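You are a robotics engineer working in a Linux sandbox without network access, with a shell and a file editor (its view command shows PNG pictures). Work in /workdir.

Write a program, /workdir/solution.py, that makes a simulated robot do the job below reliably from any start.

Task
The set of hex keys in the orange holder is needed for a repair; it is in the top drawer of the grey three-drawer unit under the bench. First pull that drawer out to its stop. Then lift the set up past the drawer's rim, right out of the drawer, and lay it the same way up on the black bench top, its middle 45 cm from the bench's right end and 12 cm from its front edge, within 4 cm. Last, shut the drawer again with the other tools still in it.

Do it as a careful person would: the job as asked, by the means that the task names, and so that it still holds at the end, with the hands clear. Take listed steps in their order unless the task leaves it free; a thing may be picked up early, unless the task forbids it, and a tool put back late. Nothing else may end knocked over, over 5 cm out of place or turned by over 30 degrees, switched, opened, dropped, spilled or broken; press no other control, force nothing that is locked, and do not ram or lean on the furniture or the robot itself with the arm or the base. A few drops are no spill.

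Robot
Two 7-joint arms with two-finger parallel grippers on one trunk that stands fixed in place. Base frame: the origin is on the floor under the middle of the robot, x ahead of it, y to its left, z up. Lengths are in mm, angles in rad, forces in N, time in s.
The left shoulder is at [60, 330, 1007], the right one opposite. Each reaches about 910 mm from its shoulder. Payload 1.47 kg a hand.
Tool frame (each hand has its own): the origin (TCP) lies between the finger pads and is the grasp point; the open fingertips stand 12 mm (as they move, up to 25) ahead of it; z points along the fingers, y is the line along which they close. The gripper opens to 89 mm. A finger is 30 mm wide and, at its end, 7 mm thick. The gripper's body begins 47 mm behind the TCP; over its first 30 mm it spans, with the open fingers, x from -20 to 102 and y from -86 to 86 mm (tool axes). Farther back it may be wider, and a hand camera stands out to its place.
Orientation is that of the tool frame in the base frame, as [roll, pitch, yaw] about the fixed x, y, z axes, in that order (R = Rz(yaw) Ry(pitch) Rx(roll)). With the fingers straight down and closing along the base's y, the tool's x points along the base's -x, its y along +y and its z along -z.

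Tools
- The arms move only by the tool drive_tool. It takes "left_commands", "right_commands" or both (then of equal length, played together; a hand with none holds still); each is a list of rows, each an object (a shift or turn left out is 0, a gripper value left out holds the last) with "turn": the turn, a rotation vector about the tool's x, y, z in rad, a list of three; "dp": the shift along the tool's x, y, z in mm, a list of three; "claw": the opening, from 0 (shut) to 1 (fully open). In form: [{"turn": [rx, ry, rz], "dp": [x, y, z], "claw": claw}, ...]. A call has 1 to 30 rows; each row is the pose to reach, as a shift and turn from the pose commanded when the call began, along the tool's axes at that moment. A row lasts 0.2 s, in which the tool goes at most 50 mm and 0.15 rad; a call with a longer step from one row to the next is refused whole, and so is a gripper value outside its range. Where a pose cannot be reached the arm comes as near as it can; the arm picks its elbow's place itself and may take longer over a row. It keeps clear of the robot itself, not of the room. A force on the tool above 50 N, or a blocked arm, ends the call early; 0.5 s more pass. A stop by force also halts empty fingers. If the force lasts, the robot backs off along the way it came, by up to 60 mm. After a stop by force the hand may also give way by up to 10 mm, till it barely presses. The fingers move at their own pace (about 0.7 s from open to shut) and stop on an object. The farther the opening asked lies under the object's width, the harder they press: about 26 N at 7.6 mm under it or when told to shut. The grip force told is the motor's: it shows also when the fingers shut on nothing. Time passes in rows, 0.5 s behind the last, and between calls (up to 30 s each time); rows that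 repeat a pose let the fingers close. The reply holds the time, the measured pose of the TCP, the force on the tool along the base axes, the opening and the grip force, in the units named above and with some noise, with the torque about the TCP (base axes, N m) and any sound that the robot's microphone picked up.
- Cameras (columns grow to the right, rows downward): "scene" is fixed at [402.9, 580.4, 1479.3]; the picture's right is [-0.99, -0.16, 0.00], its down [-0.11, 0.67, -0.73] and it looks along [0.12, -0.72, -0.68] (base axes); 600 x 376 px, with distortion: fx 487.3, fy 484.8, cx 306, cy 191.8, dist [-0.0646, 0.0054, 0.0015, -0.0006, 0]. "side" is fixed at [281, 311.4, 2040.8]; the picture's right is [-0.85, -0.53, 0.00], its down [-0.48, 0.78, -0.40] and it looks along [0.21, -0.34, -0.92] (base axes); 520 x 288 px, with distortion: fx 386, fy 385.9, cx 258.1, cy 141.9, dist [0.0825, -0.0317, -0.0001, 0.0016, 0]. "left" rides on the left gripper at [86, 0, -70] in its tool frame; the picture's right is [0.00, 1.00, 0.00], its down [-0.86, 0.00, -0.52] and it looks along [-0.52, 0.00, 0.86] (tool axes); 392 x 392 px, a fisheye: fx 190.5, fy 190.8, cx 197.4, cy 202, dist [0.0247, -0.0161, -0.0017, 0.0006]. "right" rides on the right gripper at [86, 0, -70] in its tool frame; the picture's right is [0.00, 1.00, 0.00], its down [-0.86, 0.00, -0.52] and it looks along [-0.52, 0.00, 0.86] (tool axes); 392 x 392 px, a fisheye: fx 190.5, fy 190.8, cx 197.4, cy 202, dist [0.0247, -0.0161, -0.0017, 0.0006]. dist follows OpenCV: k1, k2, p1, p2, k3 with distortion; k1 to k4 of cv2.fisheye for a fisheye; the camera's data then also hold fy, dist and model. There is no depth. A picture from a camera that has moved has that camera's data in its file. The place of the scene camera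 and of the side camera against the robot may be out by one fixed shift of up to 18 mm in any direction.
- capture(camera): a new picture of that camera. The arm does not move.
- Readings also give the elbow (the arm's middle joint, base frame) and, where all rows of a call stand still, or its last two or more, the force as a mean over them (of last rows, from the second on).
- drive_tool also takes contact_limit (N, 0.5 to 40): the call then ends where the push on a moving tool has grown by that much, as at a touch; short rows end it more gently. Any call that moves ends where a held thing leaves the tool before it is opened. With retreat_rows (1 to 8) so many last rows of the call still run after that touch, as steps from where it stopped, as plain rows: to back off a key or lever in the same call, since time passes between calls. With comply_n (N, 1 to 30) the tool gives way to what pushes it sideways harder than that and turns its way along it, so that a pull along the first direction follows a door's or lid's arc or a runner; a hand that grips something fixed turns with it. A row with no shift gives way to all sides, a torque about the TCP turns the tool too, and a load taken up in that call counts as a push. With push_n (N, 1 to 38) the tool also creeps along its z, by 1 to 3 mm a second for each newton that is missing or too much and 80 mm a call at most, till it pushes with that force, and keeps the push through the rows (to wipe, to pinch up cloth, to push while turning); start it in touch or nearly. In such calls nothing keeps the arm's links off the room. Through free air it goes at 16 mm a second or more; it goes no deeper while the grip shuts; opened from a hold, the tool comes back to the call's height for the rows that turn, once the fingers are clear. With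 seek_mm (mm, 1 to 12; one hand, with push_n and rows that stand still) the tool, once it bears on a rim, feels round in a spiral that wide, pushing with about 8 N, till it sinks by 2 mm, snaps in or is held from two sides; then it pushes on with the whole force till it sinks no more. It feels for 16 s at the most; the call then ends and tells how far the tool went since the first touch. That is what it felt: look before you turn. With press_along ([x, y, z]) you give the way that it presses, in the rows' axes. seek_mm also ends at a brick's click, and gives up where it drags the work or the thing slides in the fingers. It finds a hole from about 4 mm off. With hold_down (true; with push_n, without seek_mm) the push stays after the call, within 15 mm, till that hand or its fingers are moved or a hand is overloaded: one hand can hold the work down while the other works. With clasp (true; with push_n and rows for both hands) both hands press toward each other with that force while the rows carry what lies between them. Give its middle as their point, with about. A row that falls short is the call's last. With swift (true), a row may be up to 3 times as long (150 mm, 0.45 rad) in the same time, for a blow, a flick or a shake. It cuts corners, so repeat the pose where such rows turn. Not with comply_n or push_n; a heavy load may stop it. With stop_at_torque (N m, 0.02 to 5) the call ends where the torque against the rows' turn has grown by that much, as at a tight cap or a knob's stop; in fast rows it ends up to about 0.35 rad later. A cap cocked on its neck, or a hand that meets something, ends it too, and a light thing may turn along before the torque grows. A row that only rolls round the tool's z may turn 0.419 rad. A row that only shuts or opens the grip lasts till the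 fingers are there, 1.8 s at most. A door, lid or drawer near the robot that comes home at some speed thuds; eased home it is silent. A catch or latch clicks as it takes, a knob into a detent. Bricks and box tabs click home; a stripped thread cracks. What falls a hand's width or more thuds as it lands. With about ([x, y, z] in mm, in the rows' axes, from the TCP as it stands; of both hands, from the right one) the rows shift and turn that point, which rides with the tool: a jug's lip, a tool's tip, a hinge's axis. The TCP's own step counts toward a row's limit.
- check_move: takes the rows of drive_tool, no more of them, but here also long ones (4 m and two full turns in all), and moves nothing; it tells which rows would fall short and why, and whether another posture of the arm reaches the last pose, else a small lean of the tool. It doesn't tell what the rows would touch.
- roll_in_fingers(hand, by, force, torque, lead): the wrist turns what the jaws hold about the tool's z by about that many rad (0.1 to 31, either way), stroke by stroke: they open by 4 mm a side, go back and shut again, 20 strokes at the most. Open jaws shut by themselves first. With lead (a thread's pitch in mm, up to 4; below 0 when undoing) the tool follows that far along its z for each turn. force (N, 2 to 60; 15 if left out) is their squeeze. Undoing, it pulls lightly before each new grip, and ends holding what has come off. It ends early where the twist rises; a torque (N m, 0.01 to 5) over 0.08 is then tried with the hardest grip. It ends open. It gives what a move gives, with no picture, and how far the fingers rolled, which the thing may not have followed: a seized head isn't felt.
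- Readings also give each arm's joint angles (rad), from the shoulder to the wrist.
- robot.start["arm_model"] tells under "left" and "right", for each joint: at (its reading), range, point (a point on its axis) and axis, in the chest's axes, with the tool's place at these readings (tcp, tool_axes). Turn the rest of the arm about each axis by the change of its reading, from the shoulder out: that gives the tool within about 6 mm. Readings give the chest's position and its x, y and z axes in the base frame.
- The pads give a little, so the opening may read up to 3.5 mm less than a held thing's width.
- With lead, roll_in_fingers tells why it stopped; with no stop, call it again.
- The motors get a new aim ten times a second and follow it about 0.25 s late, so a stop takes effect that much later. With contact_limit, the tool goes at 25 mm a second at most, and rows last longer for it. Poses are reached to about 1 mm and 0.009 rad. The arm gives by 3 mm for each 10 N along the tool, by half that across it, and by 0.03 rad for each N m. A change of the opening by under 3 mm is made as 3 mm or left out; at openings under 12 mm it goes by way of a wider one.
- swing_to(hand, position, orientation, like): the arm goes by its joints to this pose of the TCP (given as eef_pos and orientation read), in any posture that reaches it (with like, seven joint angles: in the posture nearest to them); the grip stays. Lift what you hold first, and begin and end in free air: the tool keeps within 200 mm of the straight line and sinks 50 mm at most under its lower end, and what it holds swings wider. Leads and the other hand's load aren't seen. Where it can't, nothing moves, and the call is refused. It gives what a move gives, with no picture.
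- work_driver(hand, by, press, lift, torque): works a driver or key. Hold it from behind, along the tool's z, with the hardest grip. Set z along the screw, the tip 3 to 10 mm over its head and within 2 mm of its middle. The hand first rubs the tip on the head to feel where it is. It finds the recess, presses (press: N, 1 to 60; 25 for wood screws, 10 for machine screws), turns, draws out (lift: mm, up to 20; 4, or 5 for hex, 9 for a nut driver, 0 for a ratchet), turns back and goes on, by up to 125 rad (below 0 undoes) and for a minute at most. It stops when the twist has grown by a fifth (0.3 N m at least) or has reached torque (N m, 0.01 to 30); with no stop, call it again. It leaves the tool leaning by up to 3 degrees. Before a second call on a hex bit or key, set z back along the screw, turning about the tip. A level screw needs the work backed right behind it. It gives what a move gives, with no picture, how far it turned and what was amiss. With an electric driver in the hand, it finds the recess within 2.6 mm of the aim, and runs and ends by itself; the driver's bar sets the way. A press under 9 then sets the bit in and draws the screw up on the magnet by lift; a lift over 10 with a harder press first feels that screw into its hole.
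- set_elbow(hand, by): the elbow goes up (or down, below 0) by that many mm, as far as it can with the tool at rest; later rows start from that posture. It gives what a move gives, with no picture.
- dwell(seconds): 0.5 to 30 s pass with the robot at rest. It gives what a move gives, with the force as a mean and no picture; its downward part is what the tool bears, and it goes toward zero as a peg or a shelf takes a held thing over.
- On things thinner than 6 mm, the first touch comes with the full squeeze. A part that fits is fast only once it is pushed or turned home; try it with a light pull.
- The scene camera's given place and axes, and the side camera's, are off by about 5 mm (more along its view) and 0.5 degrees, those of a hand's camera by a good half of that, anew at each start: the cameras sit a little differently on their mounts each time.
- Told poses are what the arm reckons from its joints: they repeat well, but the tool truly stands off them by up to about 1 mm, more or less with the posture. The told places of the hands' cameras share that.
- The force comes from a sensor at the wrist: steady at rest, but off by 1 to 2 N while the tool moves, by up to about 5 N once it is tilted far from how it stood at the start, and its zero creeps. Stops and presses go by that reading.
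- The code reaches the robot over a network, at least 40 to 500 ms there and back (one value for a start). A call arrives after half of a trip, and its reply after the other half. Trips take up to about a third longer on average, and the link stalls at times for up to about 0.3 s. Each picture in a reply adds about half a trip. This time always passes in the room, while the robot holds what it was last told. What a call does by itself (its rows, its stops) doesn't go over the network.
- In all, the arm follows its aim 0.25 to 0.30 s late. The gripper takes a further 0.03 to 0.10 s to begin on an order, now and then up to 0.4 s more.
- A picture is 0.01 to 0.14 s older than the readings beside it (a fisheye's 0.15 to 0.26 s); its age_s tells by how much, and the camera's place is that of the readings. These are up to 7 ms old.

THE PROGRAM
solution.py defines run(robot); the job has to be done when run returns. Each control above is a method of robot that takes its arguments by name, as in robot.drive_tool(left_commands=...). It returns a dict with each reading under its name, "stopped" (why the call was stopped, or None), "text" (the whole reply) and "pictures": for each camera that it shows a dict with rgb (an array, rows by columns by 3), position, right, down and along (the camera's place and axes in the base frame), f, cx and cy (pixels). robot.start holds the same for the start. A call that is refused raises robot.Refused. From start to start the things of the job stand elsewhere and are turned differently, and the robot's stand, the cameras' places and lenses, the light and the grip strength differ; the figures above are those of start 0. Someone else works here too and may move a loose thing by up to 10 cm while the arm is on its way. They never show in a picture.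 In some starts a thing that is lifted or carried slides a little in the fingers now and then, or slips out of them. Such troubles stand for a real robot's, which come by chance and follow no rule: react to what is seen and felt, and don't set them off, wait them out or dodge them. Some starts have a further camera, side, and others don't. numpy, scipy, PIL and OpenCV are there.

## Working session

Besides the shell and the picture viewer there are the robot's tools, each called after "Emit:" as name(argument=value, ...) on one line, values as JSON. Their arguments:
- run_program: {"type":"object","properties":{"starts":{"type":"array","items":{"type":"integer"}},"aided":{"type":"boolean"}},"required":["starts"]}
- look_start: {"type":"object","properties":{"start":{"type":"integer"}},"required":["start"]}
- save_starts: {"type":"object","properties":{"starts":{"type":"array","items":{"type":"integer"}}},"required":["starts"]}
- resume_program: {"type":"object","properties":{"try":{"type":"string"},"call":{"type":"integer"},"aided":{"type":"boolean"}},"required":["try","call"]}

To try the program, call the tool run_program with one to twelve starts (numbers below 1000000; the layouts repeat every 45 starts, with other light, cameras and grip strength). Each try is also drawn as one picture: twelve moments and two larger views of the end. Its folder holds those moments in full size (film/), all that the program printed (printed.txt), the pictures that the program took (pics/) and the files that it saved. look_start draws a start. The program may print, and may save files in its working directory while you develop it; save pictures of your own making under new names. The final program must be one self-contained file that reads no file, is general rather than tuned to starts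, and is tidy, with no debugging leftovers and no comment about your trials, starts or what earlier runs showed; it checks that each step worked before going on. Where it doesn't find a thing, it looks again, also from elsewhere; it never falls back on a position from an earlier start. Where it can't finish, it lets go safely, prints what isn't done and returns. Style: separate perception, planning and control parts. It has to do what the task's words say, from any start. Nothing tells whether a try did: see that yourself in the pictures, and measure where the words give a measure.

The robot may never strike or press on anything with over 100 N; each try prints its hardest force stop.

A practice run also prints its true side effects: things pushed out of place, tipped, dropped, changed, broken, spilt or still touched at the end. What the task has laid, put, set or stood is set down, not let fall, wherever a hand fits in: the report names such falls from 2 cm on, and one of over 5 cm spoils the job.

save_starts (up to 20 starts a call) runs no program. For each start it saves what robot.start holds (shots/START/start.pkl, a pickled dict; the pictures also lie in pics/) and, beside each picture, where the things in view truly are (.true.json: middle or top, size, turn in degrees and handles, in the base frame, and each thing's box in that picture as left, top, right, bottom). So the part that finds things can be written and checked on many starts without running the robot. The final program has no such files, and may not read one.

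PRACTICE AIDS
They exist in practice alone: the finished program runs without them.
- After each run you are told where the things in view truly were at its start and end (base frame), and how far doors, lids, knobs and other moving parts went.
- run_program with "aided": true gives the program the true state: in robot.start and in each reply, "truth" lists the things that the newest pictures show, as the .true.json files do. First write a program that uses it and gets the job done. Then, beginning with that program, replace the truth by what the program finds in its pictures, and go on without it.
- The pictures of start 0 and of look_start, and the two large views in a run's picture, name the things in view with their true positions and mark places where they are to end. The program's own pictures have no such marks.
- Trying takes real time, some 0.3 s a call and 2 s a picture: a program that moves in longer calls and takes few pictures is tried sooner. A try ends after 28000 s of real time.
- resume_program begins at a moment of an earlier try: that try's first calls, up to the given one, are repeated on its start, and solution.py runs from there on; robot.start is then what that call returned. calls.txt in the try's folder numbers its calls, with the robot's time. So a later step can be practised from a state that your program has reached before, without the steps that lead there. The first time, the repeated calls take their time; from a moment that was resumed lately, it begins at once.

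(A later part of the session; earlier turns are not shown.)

```bash
cd /workdir; wc -l parts/*; cat parts/a_head.py parts/b_percep.py
```

```text
   71 parts/a_head.py
  331 parts/b_percep.py
  342 parts/c_plan.py
  160 parts/d_task.py
  176 parts/e_control.py
  143 parts/f_job.py
   16 parts/x_aid.py
   83 parts/x_explore.py
   46 parts/x_log.py
 1368 total
"""Fetch the hex key set from the top drawer, lay it on the bench and shut the drawer.

Parts: geometry, perception (pictures -> places), planning (places -> postures and paths),
control (paths -> robot calls) and the job itself. Lengths are in mm, in the base frame.
"""
import itertools
from dataclasses import dataclass, replace

import cv2
import numpy as np
from scipy import ndimage, optimize
from scipy.spatial.transform import Rotation

GOAL_FROM_END = 450.0
GOAL_FROM_FRONT = 120.0
SIDES = ("left", "right")
UP = np.array([0.0, 0.0, 1.0])


class Failure(Exception):
    """A step did not work."""


# ----------------------------------------------------------------------------------------------
# Geometry
# ----------------------------------------------------------------------------------------------

def unit(v):
    v = np.asarray(v, float)
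    return v / np.linalg.norm(v, axis=-1, keepdims=True)


def heading(angle):
    """The level unit vector at this angle from the base's x."""
    return np.array([np.cos(angle), np.sin(angle), 0.0])


def fold(angle):
    """The angle between two lines: within a quarter turn either way."""
    return (angle + np.pi / 2) % np.pi - np.pi / 2


def turn(axis, angle):
    return Rotation.from_rotvec(np.asarray(axis, float) * angle).as_matrix()


def tool_axes(z, x):
    """The tool's orientation with its fingers along z and its camera on the side of x."""
    z = unit(z)
    x = unit(x - z * (x @ z))
    return np.column_stack([x, np.cross(z, x), z])


def leaning(towards, tilt):
    """The direction that points down, raised by tilt (degrees) towards a level direction."""
    return np.sin(np.radians(tilt)) * towards - np.cos(np.radians(tilt)) * UP


def turn_between(a, b):
    """The rotation vectors (base axes) that take orientations a to orientations b."""
    m = b @ np.swapaxes(a, -1, -2)
    return Rotation.from_matrix(m.reshape(-1, 3, 3)).as_rotvec().reshape(m.shape[:-1])


def local_to_base(origin, yaw, points):
    return np.asarray(points, float) @ turn(UP, yaw).T + origin


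def base_to_local(origin, yaw, points):
    return (np.asarray(points, float) - origin) @ turn(UP, yaw)


# ----------------------------------------------------------------------------------------------
# Perception: from pictures to the places of the drawer unit, the bench and the set
# ----------------------------------------------------------------------------------------------

# The drawer unit's make, in its own axes: from the middle of the top drawer's handle, with x into
# the unit, y to the left and z up.
BAR_LENGTH, BAR_WIDTH = 168.0, 12.0
BAR_LEVELS = (0.0, -162.0, -387.0)
UNIT_FOOT = -570.0
PANEL = ((39.0, -207.0, -66.0), (57.0, 207.0, 62.0))
TRAY = ((57.0, -174.5, -45.0), (540.0, 174.5, 35.0))
TRAY_WALL = 11.0
TRAY_FLOOR = -33.0
TRAVEL = 455.0
BENCH_HEIGHT, BENCH_SLAB = 800.0, 38.0
SET_SIZE = np.array([105.0, 36.0, 28.0])
FISHEYE_FIELD = np.radians(62.0)


class View:
    """A picture with its camera."""

    def __init__(self, picture, hidden_by=()):
        """hidden_by: balls (x, y, z, radius) that block the camera's sight."""
        self.rgb = np.asarray(picture["rgb"], np.float32)
        self.grey = self.rgb.mean(-1)
        self.eye = np.array(picture["position"], float)
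        axes = np.array([picture[name] for name in ("right", "down", "along")], float)
        self.axes = Rotation.from_matrix(axes).as_matrix()
        self.focal = np.array([picture["f"], picture.get("fy", picture["f"])])
        self.centre = np.array([picture["cx"], picture["cy"]])
        self.distortion = np.array(picture["dist"], float)[:4]
        self.open = self._open_sight(hidden_by)

    def _open_sight(self, balls):
        rows, columns = np.indices(self.grey.shape)
        self.rays = self.ray(np.stack([columns, rows], -1))
        sight = self.rays @ self.axes[2] > np.cos(FISHEYE_FIELD)
        for ball in balls:
            distance = np.linalg.norm(ball[:3] - self.eye)
            if distance > 1.5 * ball[3]:
                rim = np.sqrt(distance ** 2 - (ball[3] + 2) ** 2)
                sight &= self.rays @ (ball[:3] - self.eye) < rim
        return sight

    def _bend(self, angle):
        return angle * np.polyval([*self.distortion[::-1], 1.0], angle ** 2)

    def project(self, points):
        local = (np.asarray(points, float) - self.eye) @ self.axes.T
        aside = np.maximum(np.hypot(local[..., 0], local[..., 1]), 1e-9)
        angle = np.arctan2(aside, local[..., 2])
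        bent = self._bend(np.minimum(angle, 1.4)) + np.maximum(angle - 1.4, 0)
        return local[..., :2] * (bent / aside)[..., None] * self.focal + self.centre

    def ray(self, pixels):
        offset = (np.asarray(pixels, float) - self.centre) / self.focal
        bent = np.maximum(np.linalg.norm(offset, axis=-1, keepdims=True), 1e-9)
        angle = bent
        for _ in range(6):
            angle = np.minimum(angle - (self._bend(angle) - bent), 1.4)
        return np.concatenate([offset / bent * np.sin(angle), np.cos(angle)], -1) @ self.axes

    def on_level(self, pixels, z):
        rays = self.ray(pixels)
        return self.eye + rays * (z - self.eye[2]) / rays[..., 2:]

    def sample(self, image, points):
        """An image's values where the points appear; zero outside it."""
        pixels = self.project(points)
        return ndimage.map_coordinates(np.asarray(image, np.float32),
                                       [pixels[..., 1], pixels[..., 0]], order=1)

    def sees(self, points):
        return self.sample(self.open, points) > 0.99


def level_grid(xs, ys, z=0.0):
    return np.stack(np.broadcast_arrays(xs[:, None], ys[None, :], z), -1).astype(float)


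def bright_lines(view, width):
    """How far each pixel stands out above its surroundings, for things under this many pixels."""
    grey = cv2.GaussianBlur(view.grey, (0, 0), 0.8)
    disc = cv2.getStructuringElement(cv2.MORPH_ELLIPSE, (width, width))
    ground = cv2.morphologyEx(grey, cv2.MORPH_OPEN, disc)
    return (grey - ground) / (ground + 15) * view.open


@dataclass
class Drawer:
    """The top drawer: its handle when shut, the way into the unit, and how far it is out."""
    handle: np.ndarray
    yaw: float
    out: float = 0.0

    @property
    def inward(self):
        return heading(self.yaw)

    @property
    def left(self):
        return np.cross(UP, self.inward)

    @property
    def origin(self):
        return self.handle - self.out * self.inward

    def at(self, *local):
        return local_to_base(self.origin, self.yaw, local)


@dataclass
class Bench:
    """The bench top: its front right corner, and the way from its front edge to its back."""
    corner: np.ndarray
    yaw: float

    def at(self, *local):
        return local_to_base(self.corner, self.yaw, local)

    @property
    def goal(self):
        return self.at(GOAL_FROM_FRONT, GOAL_FROM_END, 0)


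@dataclass
class KeySet:
    """The set of hex keys: the point of the ground under its middle, and its long axis."""
    foot: np.ndarray
    yaw: float

    @property
    def corners(self):
        unit_box = np.array(list(itertools.product((-0.49, 0.49), (-0.5, 0.5), (0.05, 0.95))))
        return local_to_base(self.foot, self.yaw, unit_box * SET_SIZE)

    def is_near(self, other, distance, degrees):
        return (other is not None and np.linalg.norm(other.foot - self.foot) < distance
                and abs(fold(other.yaw - self.yaw)) < np.radians(degrees))


def spot_drawer_unit(views, cell=5.0):
    """Search the robot's surroundings for bright bars above one another; None if unsure."""
    xs, ys = np.arange(250, 1100, cell), np.arange(-900, 900, cell)
    maps = []
    for view in views:
        lines = np.minimum(bright_lines(view, 9), 1.0)
        maps.append([view.sample(lines, level_grid(xs, ys, level - UNIT_FOOT))
                     for level in BAR_LEVELS])
    offsets = level_grid(*[np.arange(-30, 31) * cell] * 2)
    scores, yaws = np.zeros((2, len(xs), len(ys)))
    for yaw in np.radians(np.arange(-90, 90, 3.0)):
        across, along, _ = np.abs(np.moveaxis(base_to_local(0, yaw, offsets), -1, 0))
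        bar = (across <= BAR_WIDTH / 2) & (along <= BAR_LENGTH / 2)
        beyond = (across <= BAR_WIDTH / 2) & (np.abs(along - BAR_LENGTH / 2 - 35) <= 25)
        beside = (np.abs(across - 30) <= 15) & (along <= BAR_LENGTH / 2)
        kernel = np.float32(bar / bar.sum() - beyond / beyond.sum() - beside / beside.sum())
        score = 0.0
        for levels in maps:
            top, middle, low = (cv2.dilate(np.maximum(cv2.filter2D(level, -1, kernel), 0),
                                           np.ones((3, 3))) for level in levels)
            upper = np.sqrt(top * middle)
            score = score + upper + 0.5 * np.minimum(low, upper)
        yaws = np.where(score > scores, yaw, yaws)
        scores = np.maximum(score, scores)
    i, j = np.unravel_index(np.argmax(scores), scores.shape)
    rival = scores[np.hypot(xs[:, None] - xs[i], ys - ys[j]) > 80].max()
    handle = np.array([xs[i], ys[j], -UNIT_FOOT])
    yaw = yaws[i, j] + (0 if heading(yaws[i, j]) @ handle > 0 else np.pi)
    return Drawer(handle, yaw) if scores[i, j] > max(0.4, 1.1 * rival) else None


def bench_over(drawer):
    """A first idea of the bench, to look at it: its front flush with the unit, its end beside it."""
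    return Bench(drawer.at(-20, -400, UNIT_FOOT + BENCH_HEIGHT), drawer.yaw)


def edge_steps(view, bench, edge, shifts, width):
    """How much darker it is inside than outside of one edge of the bench top, along that edge.

    edge: 0 for the front, 1 for the right end; shifts: of the edge inwards, one row for each.
    """
    inward, along = (heading(bench.yaw + k * np.pi / 2) for k in (edge, 1 - edge))
    steps = np.linspace(15, (600, 220)[edge], 60)
    points = bench.corner + np.multiply.outer(shifts, inward)[:, None] + np.outer(steps, along)
    points[..., 2] -= BENCH_SLAB * ((view.eye - points) @ inward < 0)
    both = np.stack([points - width * inward, points + width * inward])
    outside, inside = view.sample(view.grey, both)
    return (outside - inside) / (outside + inside + 20) * view.sees(both).all(0)


def measure_bench(views, guess):
    """Fit the bench top's front edge and right end to the views; None if they do not show it."""
    def strength(bench, edge, shifts, width, ceiling):
        steps = [edge_steps(view, bench, edge, np.array(shifts, float), width) for view in views]
        return np.mean(np.tanh(np.array(steps) / ceiling), axis=(0, 2))

    def varied(values):
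        return Bench(bench.corner + values[:3], bench.yaw + values[3] / 300)

    shifts = np.arange(-150, 151, 3.0)
    turned = [replace(guess, yaw=guess.yaw + change) for change in np.radians(np.arange(-9, 9.1, 0.75))]
    table = np.array([strength(bench, 0, shifts, 7, 0.15) for bench in turned])
    i, j = np.unravel_index(np.argmax(table), table.shape)
    bench = replace(turned[i], corner=turned[i].at(shifts[j], 0, 0))
    bench.corner = bench.at(0, shifts[np.argmax(strength(bench, 1, shifts, 7, 0.15))], 0)
    for width in (5, 2.5):
        fit = optimize.minimize(
            lambda values: (values[2] / 60) ** 2 - sum(strength(varied(values), edge, [0], width, 0.5)[0] for edge in (0, 1)),
            np.zeros(4), method="Nelder-Mead",
            options={"initial_simplex": np.vstack([np.zeros(4), 4 * np.eye(4)]), "xatol": 0.3})
        bench = varied(fit.x)
    bench.q = [strength(bench, edge, [0], 5, 0.15)[0] for edge in (0, 1)]
    return bench if min(bench.q) > 0.35 else None


def sight_bar_ends(view, drawer, reach=45):
    """The ends of the handle that a view shows near their expected place, as (sign, ray)."""
    across = unit(np.cross(drawer.left, view.eye - drawer.origin))

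    def offsets(margin):
        return np.meshgrid(np.arange(-100 - margin, 101 + margin), np.arange(-15 - margin, 16 + margin))

    a, b = offsets(reach)
    points = drawer.origin + a[..., None] * drawer.left + b[..., None] * across
    seen = np.float32(view.sees(points))
    strip = np.float32(np.log(view.sample(view.grey, points) + 10)) * seen

    def mean_over(window):
        window = np.float32(window / window.sum())
        total, share = (cv2.matchTemplate(image, window, cv2.TM_CCORR) for image in (strip, seen))
        return np.where(share > 0.4, total / np.maximum(share, 0.4), np.nan)

    a, b = offsets(0)
    on_length, on_width = np.abs(a) <= (BAR_LENGTH + 4) / 2, np.abs(b) < BAR_WIDTH / 2
    bar, ends = mean_over(on_length & on_width), mean_over(~on_length & on_width)
    sides = np.maximum(mean_over(on_length & (b > 7)), mean_over(on_length & (b < -7)))
    score = np.nan_to_num(np.minimum(bar - sides, bar - ends) + 0.5 * (2 * bar - sides - ends))
    i, j = np.unravel_index(np.argmax(score), score.shape)
    view.q = score[i, j]
    if score[i, j] < 0.2:
        return []
    middle, sights = drawer.origin + (j - reach) * drawer.left + (i - reach) * across, []
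    for sign in (1, -1):
        line = middle + sign * np.outer(BAR_LENGTH / 2 + np.arange(-24, 28, 0.5), drawer.left)
        band = line + np.arange(-4, 5)[:, None, None] * across
        fall = -ndimage.gaussian_filter1d(view.sample(view.grey, band).mean(0), 3, order=1)
        k = np.argmax(fall * ndimage.minimum_filter1d(view.sees(line), 9))
        if view.sees(line[:k + 8]).all() and fall[k] > 0.02 * view.sample(view.grey, line[:k + 1]).mean():
            sights.append((sign, unit(line[k] - view.eye)))
    return sights


def find_handle(views, drawer):
    """The middle of the handle, from the lines of sight to its ends; None unless they agree."""
    lines = []
    for view in views:
        near_side = unit(np.cross(np.cross(drawer.left, view.eye - drawer.origin), drawer.left))
        for sign, ray in sight_bar_ends(view, drawer):
            rim = sign * BAR_LENGTH / 2 * drawer.left + BAR_WIDTH / 2 * near_side
            lines.append((view.eye - rim, np.eye(3) - np.outer(ray, ray)))
    normal = sum((across for _, across in lines), np.zeros((3, 3)))
    if np.linalg.eigvalsh(normal)[0] < 0.1:
        return None
    handle = np.linalg.solve(normal, sum(across @ point for point, across in lines))
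    miss = max(np.linalg.norm(across @ (handle - point)) for point, across in lines)
    views[0].miss = len(lines), round(miss, 1)
    return handle if miss < 8 else None


def orange_mask(view):
    logs = np.log(cv2.GaussianBlur(view.rgb, (0, 0), 0.7) + 12)
    logs -= np.median((logs - logs[..., 1:2])[view.open], axis=0)
    red, green, blue = np.moveaxis(logs, -1, 0)
    orange = (red - green > 0.27) & (green - blue > 0.05) & (green - blue < 2.2 * (red - green))
    return ndimage.binary_opening(orange & view.open, np.ones((2, 2)))


def fit_set(view, pixels, ground):
    """The set whose outline best wraps these orange pixels, and by how many mm it misses them."""
    level = ground + SET_SIZE[2] / 2
    points = view.on_level(pixels, level)[:, :2]
    (x, y), (a, b), angle = cv2.minAreaRect(np.float32(points))
    yaw = np.radians(angle + (90 if b > a else 0))
    directions = np.array([heading(yaw + k * np.pi / 12)[:2] for k in range(24)]).T
    extents = (points @ directions).max(0)

    def placed(values):
        return KeySet(np.array([*values[:2], ground]), values[2] / 50)

    def misses(values):
        corners = placed(values).corners
        rays = corners - view.eye
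        reach = (view.eye + rays * (level - view.eye[2]) / rays[:, 2:])[:, :2] @ directions
        miss = extents - reach.max(0) - values[3]
        hidden = ~view.sees(corners)[reach.argmax(0)]
        return np.append(np.where(hidden, np.maximum(miss, 0.1 * miss), miss), values[3])

    fit = optimize.least_squares(misses, [x, y, 50 * yaw, 0], loss="soft_l1", f_scale=2)
    keys = placed(fit.x)
    keys.q = fit.x[3], view.sees(keys.corners).mean()
    if view.sees(keys.corners).mean() < 0.5:
        return keys, np.inf
    return keys, np.sqrt(np.mean(fit.fun ** 2)) + abs(fit.x[3]) / 4


def find_set(view, bench, drawer):
    """The set, if the view shows it in the open drawer or on the bench top before the goal."""
    (front, right, _), (back, left, _) = TRAY
    grounds = [(bench.corner, bench.yaw, (-10, GOAL_FROM_END - 220), (270, GOAL_FROM_END + 220))]
    if drawer.out > TRAVEL / 2:
        grounds.append((drawer.at(0, 0, TRAY_FLOOR), drawer.yaw, (front, right), (back, left)))
    orange, fits = orange_mask(view), []
    orange &= view.rays[..., 2] < -0.3
    for origin, yaw, low, high in grounds:
        pixels = np.argwhere(orange)[:, ::-1]
        if view.eye[2] < origin[2] + 60 or not len(pixels):
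            continue
        places = base_to_local(origin, yaw, view.on_level(pixels, origin[2] + SET_SIZE[2] / 2))
        within = np.all((places[:, :2] >= low) & (places[:, :2] < high), axis=1)
        pixels, cells = pixels[within], np.int32((places[within, :2] - low) / 4)
        covered = np.zeros(np.subtract(high, low).astype(int) // 4 + 1, bool)
        covered[tuple(cells.T)] = True
        groups = ndimage.label(ndimage.binary_dilation(covered, np.ones((9, 9))))[0][tuple(cells.T)]
        fits += [fit_set(view, pixels[groups == group], origin[2])
                 for group in np.unique(groups) if np.sum(groups == group) >= 40]
    view.found = fits
    keys, miss = min(fits, key=lambda fit: fit[1], default=(None, np.inf))
    return keys if miss < 4.0 else None
```

```bash
cd /workdir; cat parts/c_plan.py parts/d_task.py
```

```text
# ----------------------------------------------------------------------------------------------
# Planning: the robot's shape, its kinematics and paths that keep clear of things
# ----------------------------------------------------------------------------------------------

FULL_OPENING = 88.8
CAMERA_PLACE = np.array([86.0, 0.0, -70.0])
CAMERA_VIEW = unit([-0.52, 0.0, 0.86])
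JOINT_MARGIN = 0.08

# Balls (x, y, z, radius) that cover the right arm's links at zero joint angles, from the shoulder.
LINK_BALLS = (
    [(0, 0, -215, 62), (0, 0, -145, 52), (0, 0, -75, 52), (0, 0, 0, 54), (0, 45, 0, 54)],
    [(0, 100, 0, 56), (0, 85, 60, 52), (0, 50, 120, 52), (0, 10, 170, 50)],
    [(5, 5, 215, 50), (30, 5, 260, 52), (52, 10, 293, 54), (52, -35, 293, 52)],
    [(52, -95, 293, 56), (35, -85, 345, 48), (10, -55, 395, 48), (-15, -20, 440, 46),
     (-25, 0, 480, 44)],
    [(-25, -15, 515, 42), (-25, -50, 555, 40), (-25, -72, 595, 40), (-25, -72, 635, 46)],
    [(-25, -25, 635, 44), (-25, 15, 635, 46), (-63, 8, 635, 44), (-101, 0, 630, 48),
     (-101, 0, 668, 43), (-101, 0, 705, 43)],
)

# Balls that cover the gripper's body, its plug, its control box and its camera, in tool axes.
BODY_BALLS = np.array(
    [(0, 0, -150, 43), (0, 48, -162, 18), (0, -48, -162, 18), (-48, 0, -122, 23),
     (-48, 0, -100, 23), (86, 0, -73, 23), (68, 0, -98, 12), (50, 0, -122, 14)]
    + [(0, y, z, r) for y in (-24, 0, 24) for z, r in ((-122, 37), (-96, 31), (-76, 26))]
    + [(x, y, -58, 13) for x in (-9, 9) for y in (-26, -9, 9, 26)], float)

# The robot's own stand: (low corner, high corner) of its plate, column, mast and head.
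STAND = (((-135, -462, 688), (160, 462, 742)), ((-95, -95, 0), (95, 95, 690)),
         ((-135, -35, 740), (-65, 35, 1400)), ((-270, -160, 1360), (40, 160, 1620)))


def knuckle_place(opening):
    """(y, z) in tool axes of the joint that carries a finger."""
    y = opening / 2 + 26.0
    return y, -91.0 + np.sqrt(55.0 ** 2 - (y - 35.0) ** 2)


def fingertip_reach(opening):
    """How far the fingertips stand ahead of the TCP."""
    return knuckle_place(opening)[1] + 61.0


def finger_balls(opening):
    """Balls that cover both fingers and their linkage, in tool axes."""
    y, z = knuckle_place(opening)
    pad, tip = opening / 2, fingertip_reach(opening)
    balls = [(x, pad + r, tip - back, r) for x in (-11, 0, 11)
             for back, r in ((4, 4), (12, 4.5), (21, 5.5), (31, 7))]
    balls += [(x, y - 13, z + 15, 10) for x in (-7, 7)] + [(x, y, z, 11) for x in (-6, 6)]
    balls += [(0, y + 2, z - 16, 14), (0, (y + 35) / 2 + 10, (z - 91) / 2 - 6, 14)]
    balls = np.array(balls, float)
    return np.vstack([balls, balls * [1, -1, 1, 1]])


def tool_balls(opening):
    return np.vstack([BODY_BALLS, finger_balls(opening)])


def coarse_tool_balls(opening):
    fingers = [(0, side * (opening / 2 + out), z, radius)
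               for side in (-1, 1) for out, z, radius in ((16, -50, 28), (0, 0, 26))]
    return np.vstack([BODY_BALLS[:8], [(0, 0, -100, 52)], fingers])


def posed(balls, p, R):
    """The middles of balls given in tool axes, for tool poses (..., 3) and (..., 3, 3)."""
    return balls[:, :3] @ np.swapaxes(R, -1, -2) + p[..., None, :]


class Boxes:
    """Upright boxes, each given as (origin, yaw, low corner, high corner)."""

    def __init__(self, boxes):
        self.boxes = [(turn(UP, yaw), local_to_base(origin, yaw, np.add(low, high) / 2),
                       np.subtract(high, low) / 2) for origin, yaw, low, high in boxes]

    def clearance(self, middles, radii):
        """The least gap between the balls (..., n, 3) and the boxes."""
        gap = np.full(middles.shape[:-1], np.inf)
        for axes, centre, half in self.boxes:
            d = np.abs((middles - centre) @ axes) - half
            outside = np.maximum(d, 0.0)
            deepest = np.maximum(np.maximum(d[..., 0], d[..., 1]), d[..., 2])
            distance = np.sqrt(np.einsum("...i,...i", outside, outside)) + np.minimum(deepest, 0)
            gap = np.minimum(gap, distance)
        return (gap - radii).min(-1)


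def ball_gap(a, radii_a, b, radii_b):
    """The least gap between two sets of balls."""
    square = ((a * a).sum(-1)[..., :, None] + (b * b).sum(-1)[..., None, :]
              - 2 * a @ np.swapaxes(b, -1, -2))
    return (np.sqrt(np.maximum(square, 0)) - radii_a[:, None] - radii_b).min((-1, -2))


class Arm:
    """Kinematics and shape of one arm. All methods take many postures at once."""

    def __init__(self, start, side):
        model = start["arm_model"][side]
        chest, axes = np.array(start["chest position"]), np.array(start["chest axes"])
        self.rest = np.array(model["at"])
        self.limits = np.array(model["range"]) + [JOINT_MARGIN, -JOINT_MARGIN]
        self.points = np.array(model["point"]) @ axes + chest
        self.axes = unit(np.array(model["axis"]) @ axes)
        self.tcp = np.array(model["tcp"]) @ axes + chest
        self.tool = Rotation.from_matrix((np.array(model["tool_axes"]) @ axes).T).as_matrix()
        self.shoulder = self.points[0]
        self.skew = [np.cross(np.eye(3), axis) for axis in self.axes]
        mirror = np.array([1, -1 if side == "left" else 1, 1, 1])
        self.links = []
        for balls, (R, t) in zip(LINK_BALLS, self._links(np.zeros(7))):
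            balls = np.array(balls, float) * mirror
            balls[:, :3] = (balls[:, :3] + self.shoulder - t) @ R
            self.links.append(balls)
        self.radii = np.concatenate([balls[:, 3] for balls in self.links])
        self.link_of = np.concatenate([[i] * len(balls) for i, balls in enumerate(self.links)])

    def _links(self, q):
        change = (np.asarray(q, float) - self.rest)[..., None, None]
        R, t, links = np.eye(3), np.zeros(3), []
        for i, (K, point) in enumerate(zip(self.skew, self.points)):
            angle = change[..., i, :, :]
            r = np.eye(3) + np.sin(angle) * K + (1 - np.cos(angle)) * (K @ K)
            t = t + (R @ (point - r @ point)[..., None])[..., 0]
            R = R @ r
            links.append((R, t))
        return links

    def pose(self, q):
        R, t = self._links(q)[-1]
        return R @ self.tcp + t, R @ self.tool

    def shape(self, q):
        """The middles of the links' balls, and the tool's pose."""
        links = self._links(q)
        middles = np.concatenate([posed(b, t, R) for b, (R, t) in zip(self.links, links)], -2)
        R, t = links[-1]
        return middles, R @ self.tcp + t, R @ self.tool

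    def balls(self, q, tool):
        """The balls (x, y, z, radius) of the links and of a tool at one posture."""
        middles, p, R = self.shape(q)
        return np.vstack([np.c_[middles, self.radii], np.c_[posed(tool, p, R), tool[:, 3]]])

    def _linearise(self, q, p, R):
        """The pose error and the Jacobian, with 300 mm counted as one radian."""
        links = self._links(q)
        last_R, last_t = links[-1]
        tcp = last_R @ self.tcp + last_t
        axes = np.stack([r @ a for (r, _), a in zip(links, self.axes)], -2)
        points = np.stack([r @ c + t for (r, t), c in zip(links, self.points)], -2)
        jacobian = np.concatenate([np.cross(axes, tcp[..., None, :] - points) / 300, axes], -1)
        error = np.concatenate([(p - tcp) / 300, turn_between(last_R @ self.tool, R)], -1)
        return error, jacobian

    def solve(self, q, p, R, rounds=40):
        """From postures q to the poses by the least joint motion: postures, and which got there."""
        for _ in range(rounds):
            error, jacobian = self._linearise(q, p, R)
            damping = 1e-5 + 0.05 * (error ** 2).sum(-1)[..., None, None]
            normal = np.swapaxes(jacobian, -1, -2) @ jacobian + damping * np.eye(6)
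            step = (jacobian @ np.linalg.solve(normal, error[..., None]))[..., 0]
            q = np.clip(q + step, *self.limits.T)
        error, _ = self._linearise(q, p, R)
        return q, np.abs(error).max(-1) < 2e-3

    def agility(self, q):
        """The Jacobian's least singular value: zero where the arm cannot follow some motion."""
        return np.linalg.svd(self._linearise(q, *self.pose(q))[1], compute_uv=False)[..., -1]


class Space:
    """What one arm has to keep clear of: the room, the stand, itself and the other arm."""

    STAND_BOXES = Boxes([(np.zeros(3), 0.0, low, high) for low, high in STAND])

    def __init__(self, arm, room, other_balls, opening):
        self.arm, self.room, self.other = arm, Boxes(room), other_balls
        self.tool, self.coarse_tool = tool_balls(opening), coarse_tool_balls(opening)

    def tool_gap(self, p, R):
        return self.room.clearance(posed(self.tool, p, R), self.tool[:, 3])

    def arm_gap(self, q):
        """The least gap of the links to the room, and of the links and the tool to the robot."""
        middles, p, R = self.arm.shape(q)
        link, radii = self.arm.link_of, self.arm.radii
        balls = np.concatenate([middles, posed(self.coarse_tool, p, R)], -2)
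        link = np.concatenate([link, [6] * len(self.coarse_tool)])
        radii = np.concatenate([radii, self.coarse_tool[:, 3]])

        def part(first, last):
            chosen = (link >= first) & (link <= last)
            return balls[..., chosen, :], radii[chosen]

        return np.min([self.room.clearance(*part(1, 5)),
                       self.STAND_BOXES.clearance(*part(2, 6)),
                       ball_gap(*part(1, 6), self.other[:, :3], self.other[:, 3]),
                       ball_gap(*part(0, 0), *part(3, 6)) + 5,
                       ball_gap(*part(1, 2), *part(5, 6)) + 5,
                       ball_gap(*part(3, 3), *part(6, 6)) + 5], axis=0)

    def gap(self, q):
        return np.minimum(self.arm_gap(q), self.tool_gap(*self.arm.pose(q)))


def between(a, b, step):
    """Postures on the straight way from a to b, both included."""
    return np.linspace(a, b, 2 + int(np.abs(b - a).max() / step))


def find_path(space, start, goal, rng, margin=35.0):
    """A list of postures joined by clear straight joint moves (RRT-connect), or None."""
    ends = np.array([start, goal])
    end_gaps = space.gap(ends)

    def clear_part(a, b):
        way = between(a, b, 0.04)
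        from_ends = np.linalg.norm(way[:, None] - ends, axis=-1)
        needed = np.minimum(margin, (end_gaps - 3 + 40 * from_ends).min(-1))
        good = space.gap(way) >= needed
        return way[:len(way) if good.all() else int(np.argmin(good))], good.all()

    def grow(tree, target):
        nodes, parents = tree
        nearest = int(np.argmin(np.linalg.norm(np.array(nodes) - target, axis=1)))
        way, whole = clear_part(nodes[nearest], target)
        if not whole and len(way) < 5:
            return False, False
        nodes.append(way[-1 if whole else -3])
        parents.append(nearest)
        return True, whole

    def branch(tree):
        nodes, parents = tree
        index, postures = len(nodes) - 1, []
        while index >= 0:
            postures.append(nodes[index])
            index = parents[index]
        return postures

    def shorten(path):
        for _ in range(40):
            if len(path) == 2:
                break
            i, j = sorted(rng.choice(len(path) - 1, 2, replace=False))
            a, b = (path[k] + rng.random() * (path[k + 1] - path[k]) for k in (i, j))
            if clear_part(a, b)[1]:
                path = path[:i + 1] + [a, b] + path[j + 1:]
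        kept = [0]
        while kept[-1] < len(path) - 1:
            kept.append(next(j for j in range(len(path) - 1, kept[-1], -1)
                             if j == kept[-1] + 1 or clear_part(path[kept[-1]], path[j])[1]))
        return [path[k] for k in kept]

    if clear_part(start, goal)[1]:
        return [start, goal]
    trees = ([start], [-1]), ([goal], [-1])
    for attempt in range(500):
        grown, other = trees[attempt % 2], trees[1 - attempt % 2]
        spread = 0.3 + attempt / 300
        sample = start + rng.random() * (goal - start) + rng.normal(0, spread, 7)
        if grow(grown, np.clip(sample, *space.arm.limits.T))[0] and grow(other, grown[0][-1])[1]:
            return shorten(branch(trees[0])[::-1] + branch(trees[1])[1:])
    return None


def straight_poses(paths, step=30.0, turn_step=0.12):
    """Places and axes (path, n, ...) on the straight ways through equally long lists of poses."""
    places, axes = (np.array([[pose[i] for pose in path] for path in paths]) for i in (0, 1))
    out_p, out_R = [places[:, 0]], [axes[:, 0]]
    for k in range(places.shape[1] - 1):
        shift, spin = places[:, k + 1] - places[:, k], turn_between(axes[:, k], axes[:, k + 1])
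        count = 1 + int(max(np.linalg.norm(shift, axis=1).max() / step,
                            np.linalg.norm(spin, axis=1).max() / turn_step))
        for share in np.arange(1, count + 1) / count:
            out_p.append(places[:, k] + share * shift)
            out_R.append(Rotation.from_rotvec(share * spin).as_matrix() @ axes[:, k])
    return np.stack(out_p, 1), np.stack(out_R, 1)


@dataclass
class Option:
    """One way to do a step: the tool's key poses, the fingers' opening, and what speaks against it."""
    poses: list
    opening: float
    cost: float = 0.0
    thickness: float = 0.0


@dataclass
class Stroke:
    """An option with the posture from which straight moves carry it out."""
    option: Option
    posture: np.ndarray
    cost: float


def trace(space, postures, indices, places, axes, margin):
    """Follow tool paths from the postures as the robot would; drop those that do not stay clear.

    Gives, for the others, the indices of their paths, their last postures and their costs.
    """
    arm, cost = space.arm, np.zeros(len(postures))
    for k in range(places.shape[1]):
        if not len(postures):
            break
        before = postures
        postures, good = arm.solve(postures, places[indices, k], axes[indices, k], rounds=4)
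        gap, agility = space.arm_gap(postures), arm.agility(postures)
        slack = np.minimum(postures - arm.limits[:, 0], arm.limits[:, 1] - postures).min(-1)
        good &= (gap > margin) & (agility > 0.03) & (slack > 0.01)
        good &= np.abs(postures - before).max(-1) < 0.5
        cost = np.maximum(cost, np.maximum(55 - gap, 0) / 12 + np.maximum(0.16 - agility, 0) * 20
                          + np.maximum(0.3 - slack, 0) * 6)
        postures, indices, cost = postures[good], indices[good], cost[good]
    return indices, postures, cost


def stays_clear(space, posture, poses, margin=10.0):
    """Whether the arm gets from this posture through the poses by straight moves."""
    way = straight_poses([[space.arm.pose(posture), *poses]])
    return len(trace(space, posture[None], np.array([0]), *way, margin)[0]) > 0


def find_strokes(space, posture, options, rng, margin=22.0, seeds=24):
    """The options that the arm can carry out, traced back from their ends; the best come first."""
    if not options:
        return []
    arm = space.arm
    places, axes = straight_poses([option.poses[::-1] for option in options])
    indices = np.repeat(np.arange(len(options)), seeds)
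    spread = np.tile(np.linspace(0, 1.6, seeds), len(options))[:, None]
    guesses = np.clip(posture + spread * rng.normal(size=(len(indices), 7)), *arm.limits.T)
    ends, good = arm.solve(guesses, places[indices, 0], axes[indices, 0], rounds=25)
    strokes = [Stroke(options[i], first, cost + options[i].cost + 0.3 * np.linalg.norm(first - posture))
               for i, first, cost in zip(*trace(space, ends[good], indices[good], places, axes, margin))]
    return sorted(strokes, key=lambda stroke: stroke.cost)


# ----------------------------------------------------------------------------------------------
# Planning: the tool paths of the job's steps
# ----------------------------------------------------------------------------------------------

SET_OPENING = 54.0
CARRY_HEIGHT = 36.0
HOVER = 70.0


def bench_boxes(bench):
    """Boxes round the bench's top, its rail, its leg and the things that stand at its back."""
    parts = (((0, -5, -BENCH_SLAB), (800, 2400, 0)), ((30, -5, -112), (800, 2400, -BENCH_SLAB)),
             ((30, -5, -BENCH_HEIGHT), (115, 100, -BENCH_SLAB)),
             ((190, -5, 0), (800, 2400, 100)), ((370, -5, 0), (800, 2400, 290)))
    return [(bench.corner, bench.yaw, *box) for box in parts]


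def unit_boxes(drawer):
    """Boxes round the unit's body and its lower drawers."""
    (front, right, low), (back, left, top) = PANEL
    parts = (((front, right - 5, UNIT_FOOT), (550, left + 5, low)),
             ((back, right - 5, low), (550, left + 5, top + 30)),
             ((-BAR_WIDTH / 2, -BAR_LENGTH / 2, UNIT_FOOT), (front, BAR_LENGTH / 2, BAR_LEVELS[1] + 6)))
    return [(drawer.handle, drawer.yaw, *box) for box in parts]


def drawer_boxes(drawer):
    """Boxes round the drawer's handle, its front, and its tray's floor and walls."""
    (front, right, low), (back, left, rim) = TRAY
    parts = (((-BAR_WIDTH / 2, -BAR_LENGTH / 2, -BAR_WIDTH / 2), (front, BAR_LENGTH / 2, BAR_WIDTH / 2)),
             PANEL,
             ((front, right, low), (back, left, TRAY_FLOOR)),
             ((front, right, low), (front + TRAY_WALL + 2, left, rim)),
             ((front, right, low), (back, right + TRAY_WALL, rim)),
             ((front, left - TRAY_WALL, low), (back, left, rim)))
    return [(drawer.origin, drawer.yaw, *box) for box in parts]


def room_boxes(bench, drawer):
    return bench_boxes(bench) + unit_boxes(drawer) + drawer_boxes(drawer)


def tool_clearance(boxes, balls, poses):
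    """The least gap between the tool and the boxes on the straight ways through the poses."""
    return Boxes(boxes).clearance(posed(balls, *straight_poses([poses])), balls[:, 3]).min()


def parking_options(side):
    """Poses with the hand high up beside its shoulder."""
    place = np.array([260.0, 560.0 if side == "left" else -560.0, 1120.0])
    return [Option([(place, tool_axes(-UP, heading(roll)))], FULL_OPENING)
            for roll in np.arange(8) * np.pi / 4]


def look_options(room, eyes, target):
    """Poses that aim the hand's camera at the target from one of the eyes, the first by choice."""
    camera = tool_axes(CAMERA_VIEW, np.array([-1.0, 0.0, 0.0]))
    balls, options = tool_balls(FULL_OPENING), []
    for (rank, eye), roll in itertools.product(enumerate(eyes), np.arange(8) * np.pi / 4):
        view = unit(target - eye)
        axes = turn(view, roll) @ tool_axes(view, np.cross(view, heading(1.0))) @ camera.T
        pose = eye - axes @ CAMERA_PLACE, axes
        if tool_clearance(room, balls, [pose]) > 35:
            options.append(Option([pose], FULL_OPENING, float(rank)))
    return options


def drawer_holds(drawer):
    """Where to pinch the drawer's handle, front or side walls: (TCP, tool axes, thickness, cost)."""
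    (front, _, _), (back, _, top) = PANEL
    _, (_, side, rim) = TRAY
    for roll in (1, -1):
        for tilt, aside in itertools.product((35, 45, 55, 65), (-30, 0, 30)):
            axes = tool_axes(leaning(drawer.inward, tilt), roll * drawer.left)
            yield (drawer.at(0, aside, 0) - 9 * axes[:, 2], axes, BAR_WIDTH,
                   abs(tilt - 55) / 25 + abs(aside) / 100)
        for aside in (-130, -65, 0, 65, 130):
            yield (drawer.at((front + back) / 2, aside, top + 10),
                   tool_axes(-UP, roll * drawer.left), back - front, 0.5 + abs(aside) / 400)
        for depth, sign in itertools.product((110, 200), (1, -1)):
            yield (drawer.at(depth, sign * (side - TRAY_WALL / 2), rim + 9),
                   tool_axes(-UP, roll * drawer.inward), TRAY_WALL, 1.2)


def slide_options(bench, drawer, out):
    """Ways to slide the drawer until it is this far out: before the hold, at it, moved, let go."""
    shift, options = (drawer.out - out) * drawer.inward, []
    for place, axes, thickness, cost in drawer_holds(drawer):
        opening, back = thickness + 22, -45 * axes[:, 2]
        poses = [(p, axes) for p in (place + back, place, place + shift, place + shift + back)]
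        balls = tool_balls(opening)
        if (tool_clearance(bench_boxes(bench), balls, poses) > 20
                and tool_clearance(unit_boxes(drawer), balls, poses) > 8):
            options.append(Option(poses, opening, cost, thickness))
    return options


@dataclass
class Carry(Option):
    """A way to move the set: the tool's tilt and offset along it, its heading, and its turn."""
    tilt: float = 0.0
    along: float = 0.0
    lean: float = 0.0
    swivel: float = 0.0
    site: np.ndarray = None

    def grasp(self, foot, lean):
        """The tool's pose with its fingers beside the plates of a set that stands there."""
        forward = heading(lean)
        axes = tool_axes(leaning(forward, self.tilt), leaning(forward, self.tilt + 90))
        sine, cosine = np.sin(np.radians(self.tilt)), np.cos(np.radians(self.tilt))
        height = 6 + fingertip_reach(SET_SIZE[1]) * cosine + 15 * sine
        return foot + (self.along - 13 * sine) * forward + height * UP, axes

    def laid_out(self, bench, drawer, keys):
        """With key poses: over the set, at it, on the way, then over, at and off the site."""
        foot, site = keys.foot, self.site
        if site[2] - foot[2] > 100:
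            way = [foot + 130 * UP, drawer.at(200, 0, 200), bench.at(-110, GOAL_FROM_END - 25, CARRY_HEIGHT)]
        else:
            way = [foot + share * (site - foot) + CARRY_HEIGHT * UP for share in (0, 0.3, 0.8)]
        stations = [foot + HOVER * UP, foot, *way, site + CARRY_HEIGHT * UP, site, site + HOVER * UP]
        lean = self.lean + fold(keys.yaw - self.lean)
        swivel = self.lean + self.swivel - lean
        poses = [self.grasp(place, lean + share * swivel)
                 for place, share in zip(stations, (0, 0, 0, 0.3, 0.8, 1, 1, 1))]
        return replace(self, poses=poses)

    def load(self):
        """Balls that cover the held set, in tool axes."""
        place, axes = self.grasp(np.zeros(3), 0.0)
        middles = np.outer(np.linspace(-0.4, 0.4, 5), [SET_SIZE[0], 0, 0]) + SET_SIZE[2] / 2 * UP
        return np.c_[(middles - place) @ axes, np.full(5, SET_SIZE[1] / 2 + 2)]

    def can_take(self, room):
        return tool_clearance(room, tool_balls(self.opening), self.poses[:2]) > 3

    def can_bring(self, room):
        loaded = np.vstack([tool_balls(self.thickness), self.load()])
        return (tool_clearance(room, loaded, self.poses[2:-2]) > 8
                and tool_clearance(room, tool_balls(self.opening), self.poses[-2:]) > 3)


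def carry_options(bench, drawer, keys, site, headings):
    """Ways to take the set and lay it at the site, kept level, with the tool at one of the headings."""
    room, options = room_boxes(bench, drawer), []
    for lean, tilt, along in itertools.product((keys.yaw, keys.yaw + np.pi), (0, 20, 35, 45, 55),
                                               (0, -22, 22)):
        grip = Carry([], SET_OPENING, 0.0, SET_SIZE[1], tilt, along, lean, 0.0, site)
        if not grip.laid_out(bench, drawer, keys).can_take(room):
            continue
        for goal, turns in itertools.product(headings, (-1, 0)):
            swivel = (goal - lean) % (2 * np.pi) + turns * 2 * np.pi
            cost = tilt / 50 + abs(along) / 20 + abs(swivel) / 4
            option = replace(grip, swivel=swivel, cost=cost).laid_out(bench, drawer, keys)
            if abs(swivel) < 4.0 and option.can_bring(room):
                options.append(option)
    return options
```

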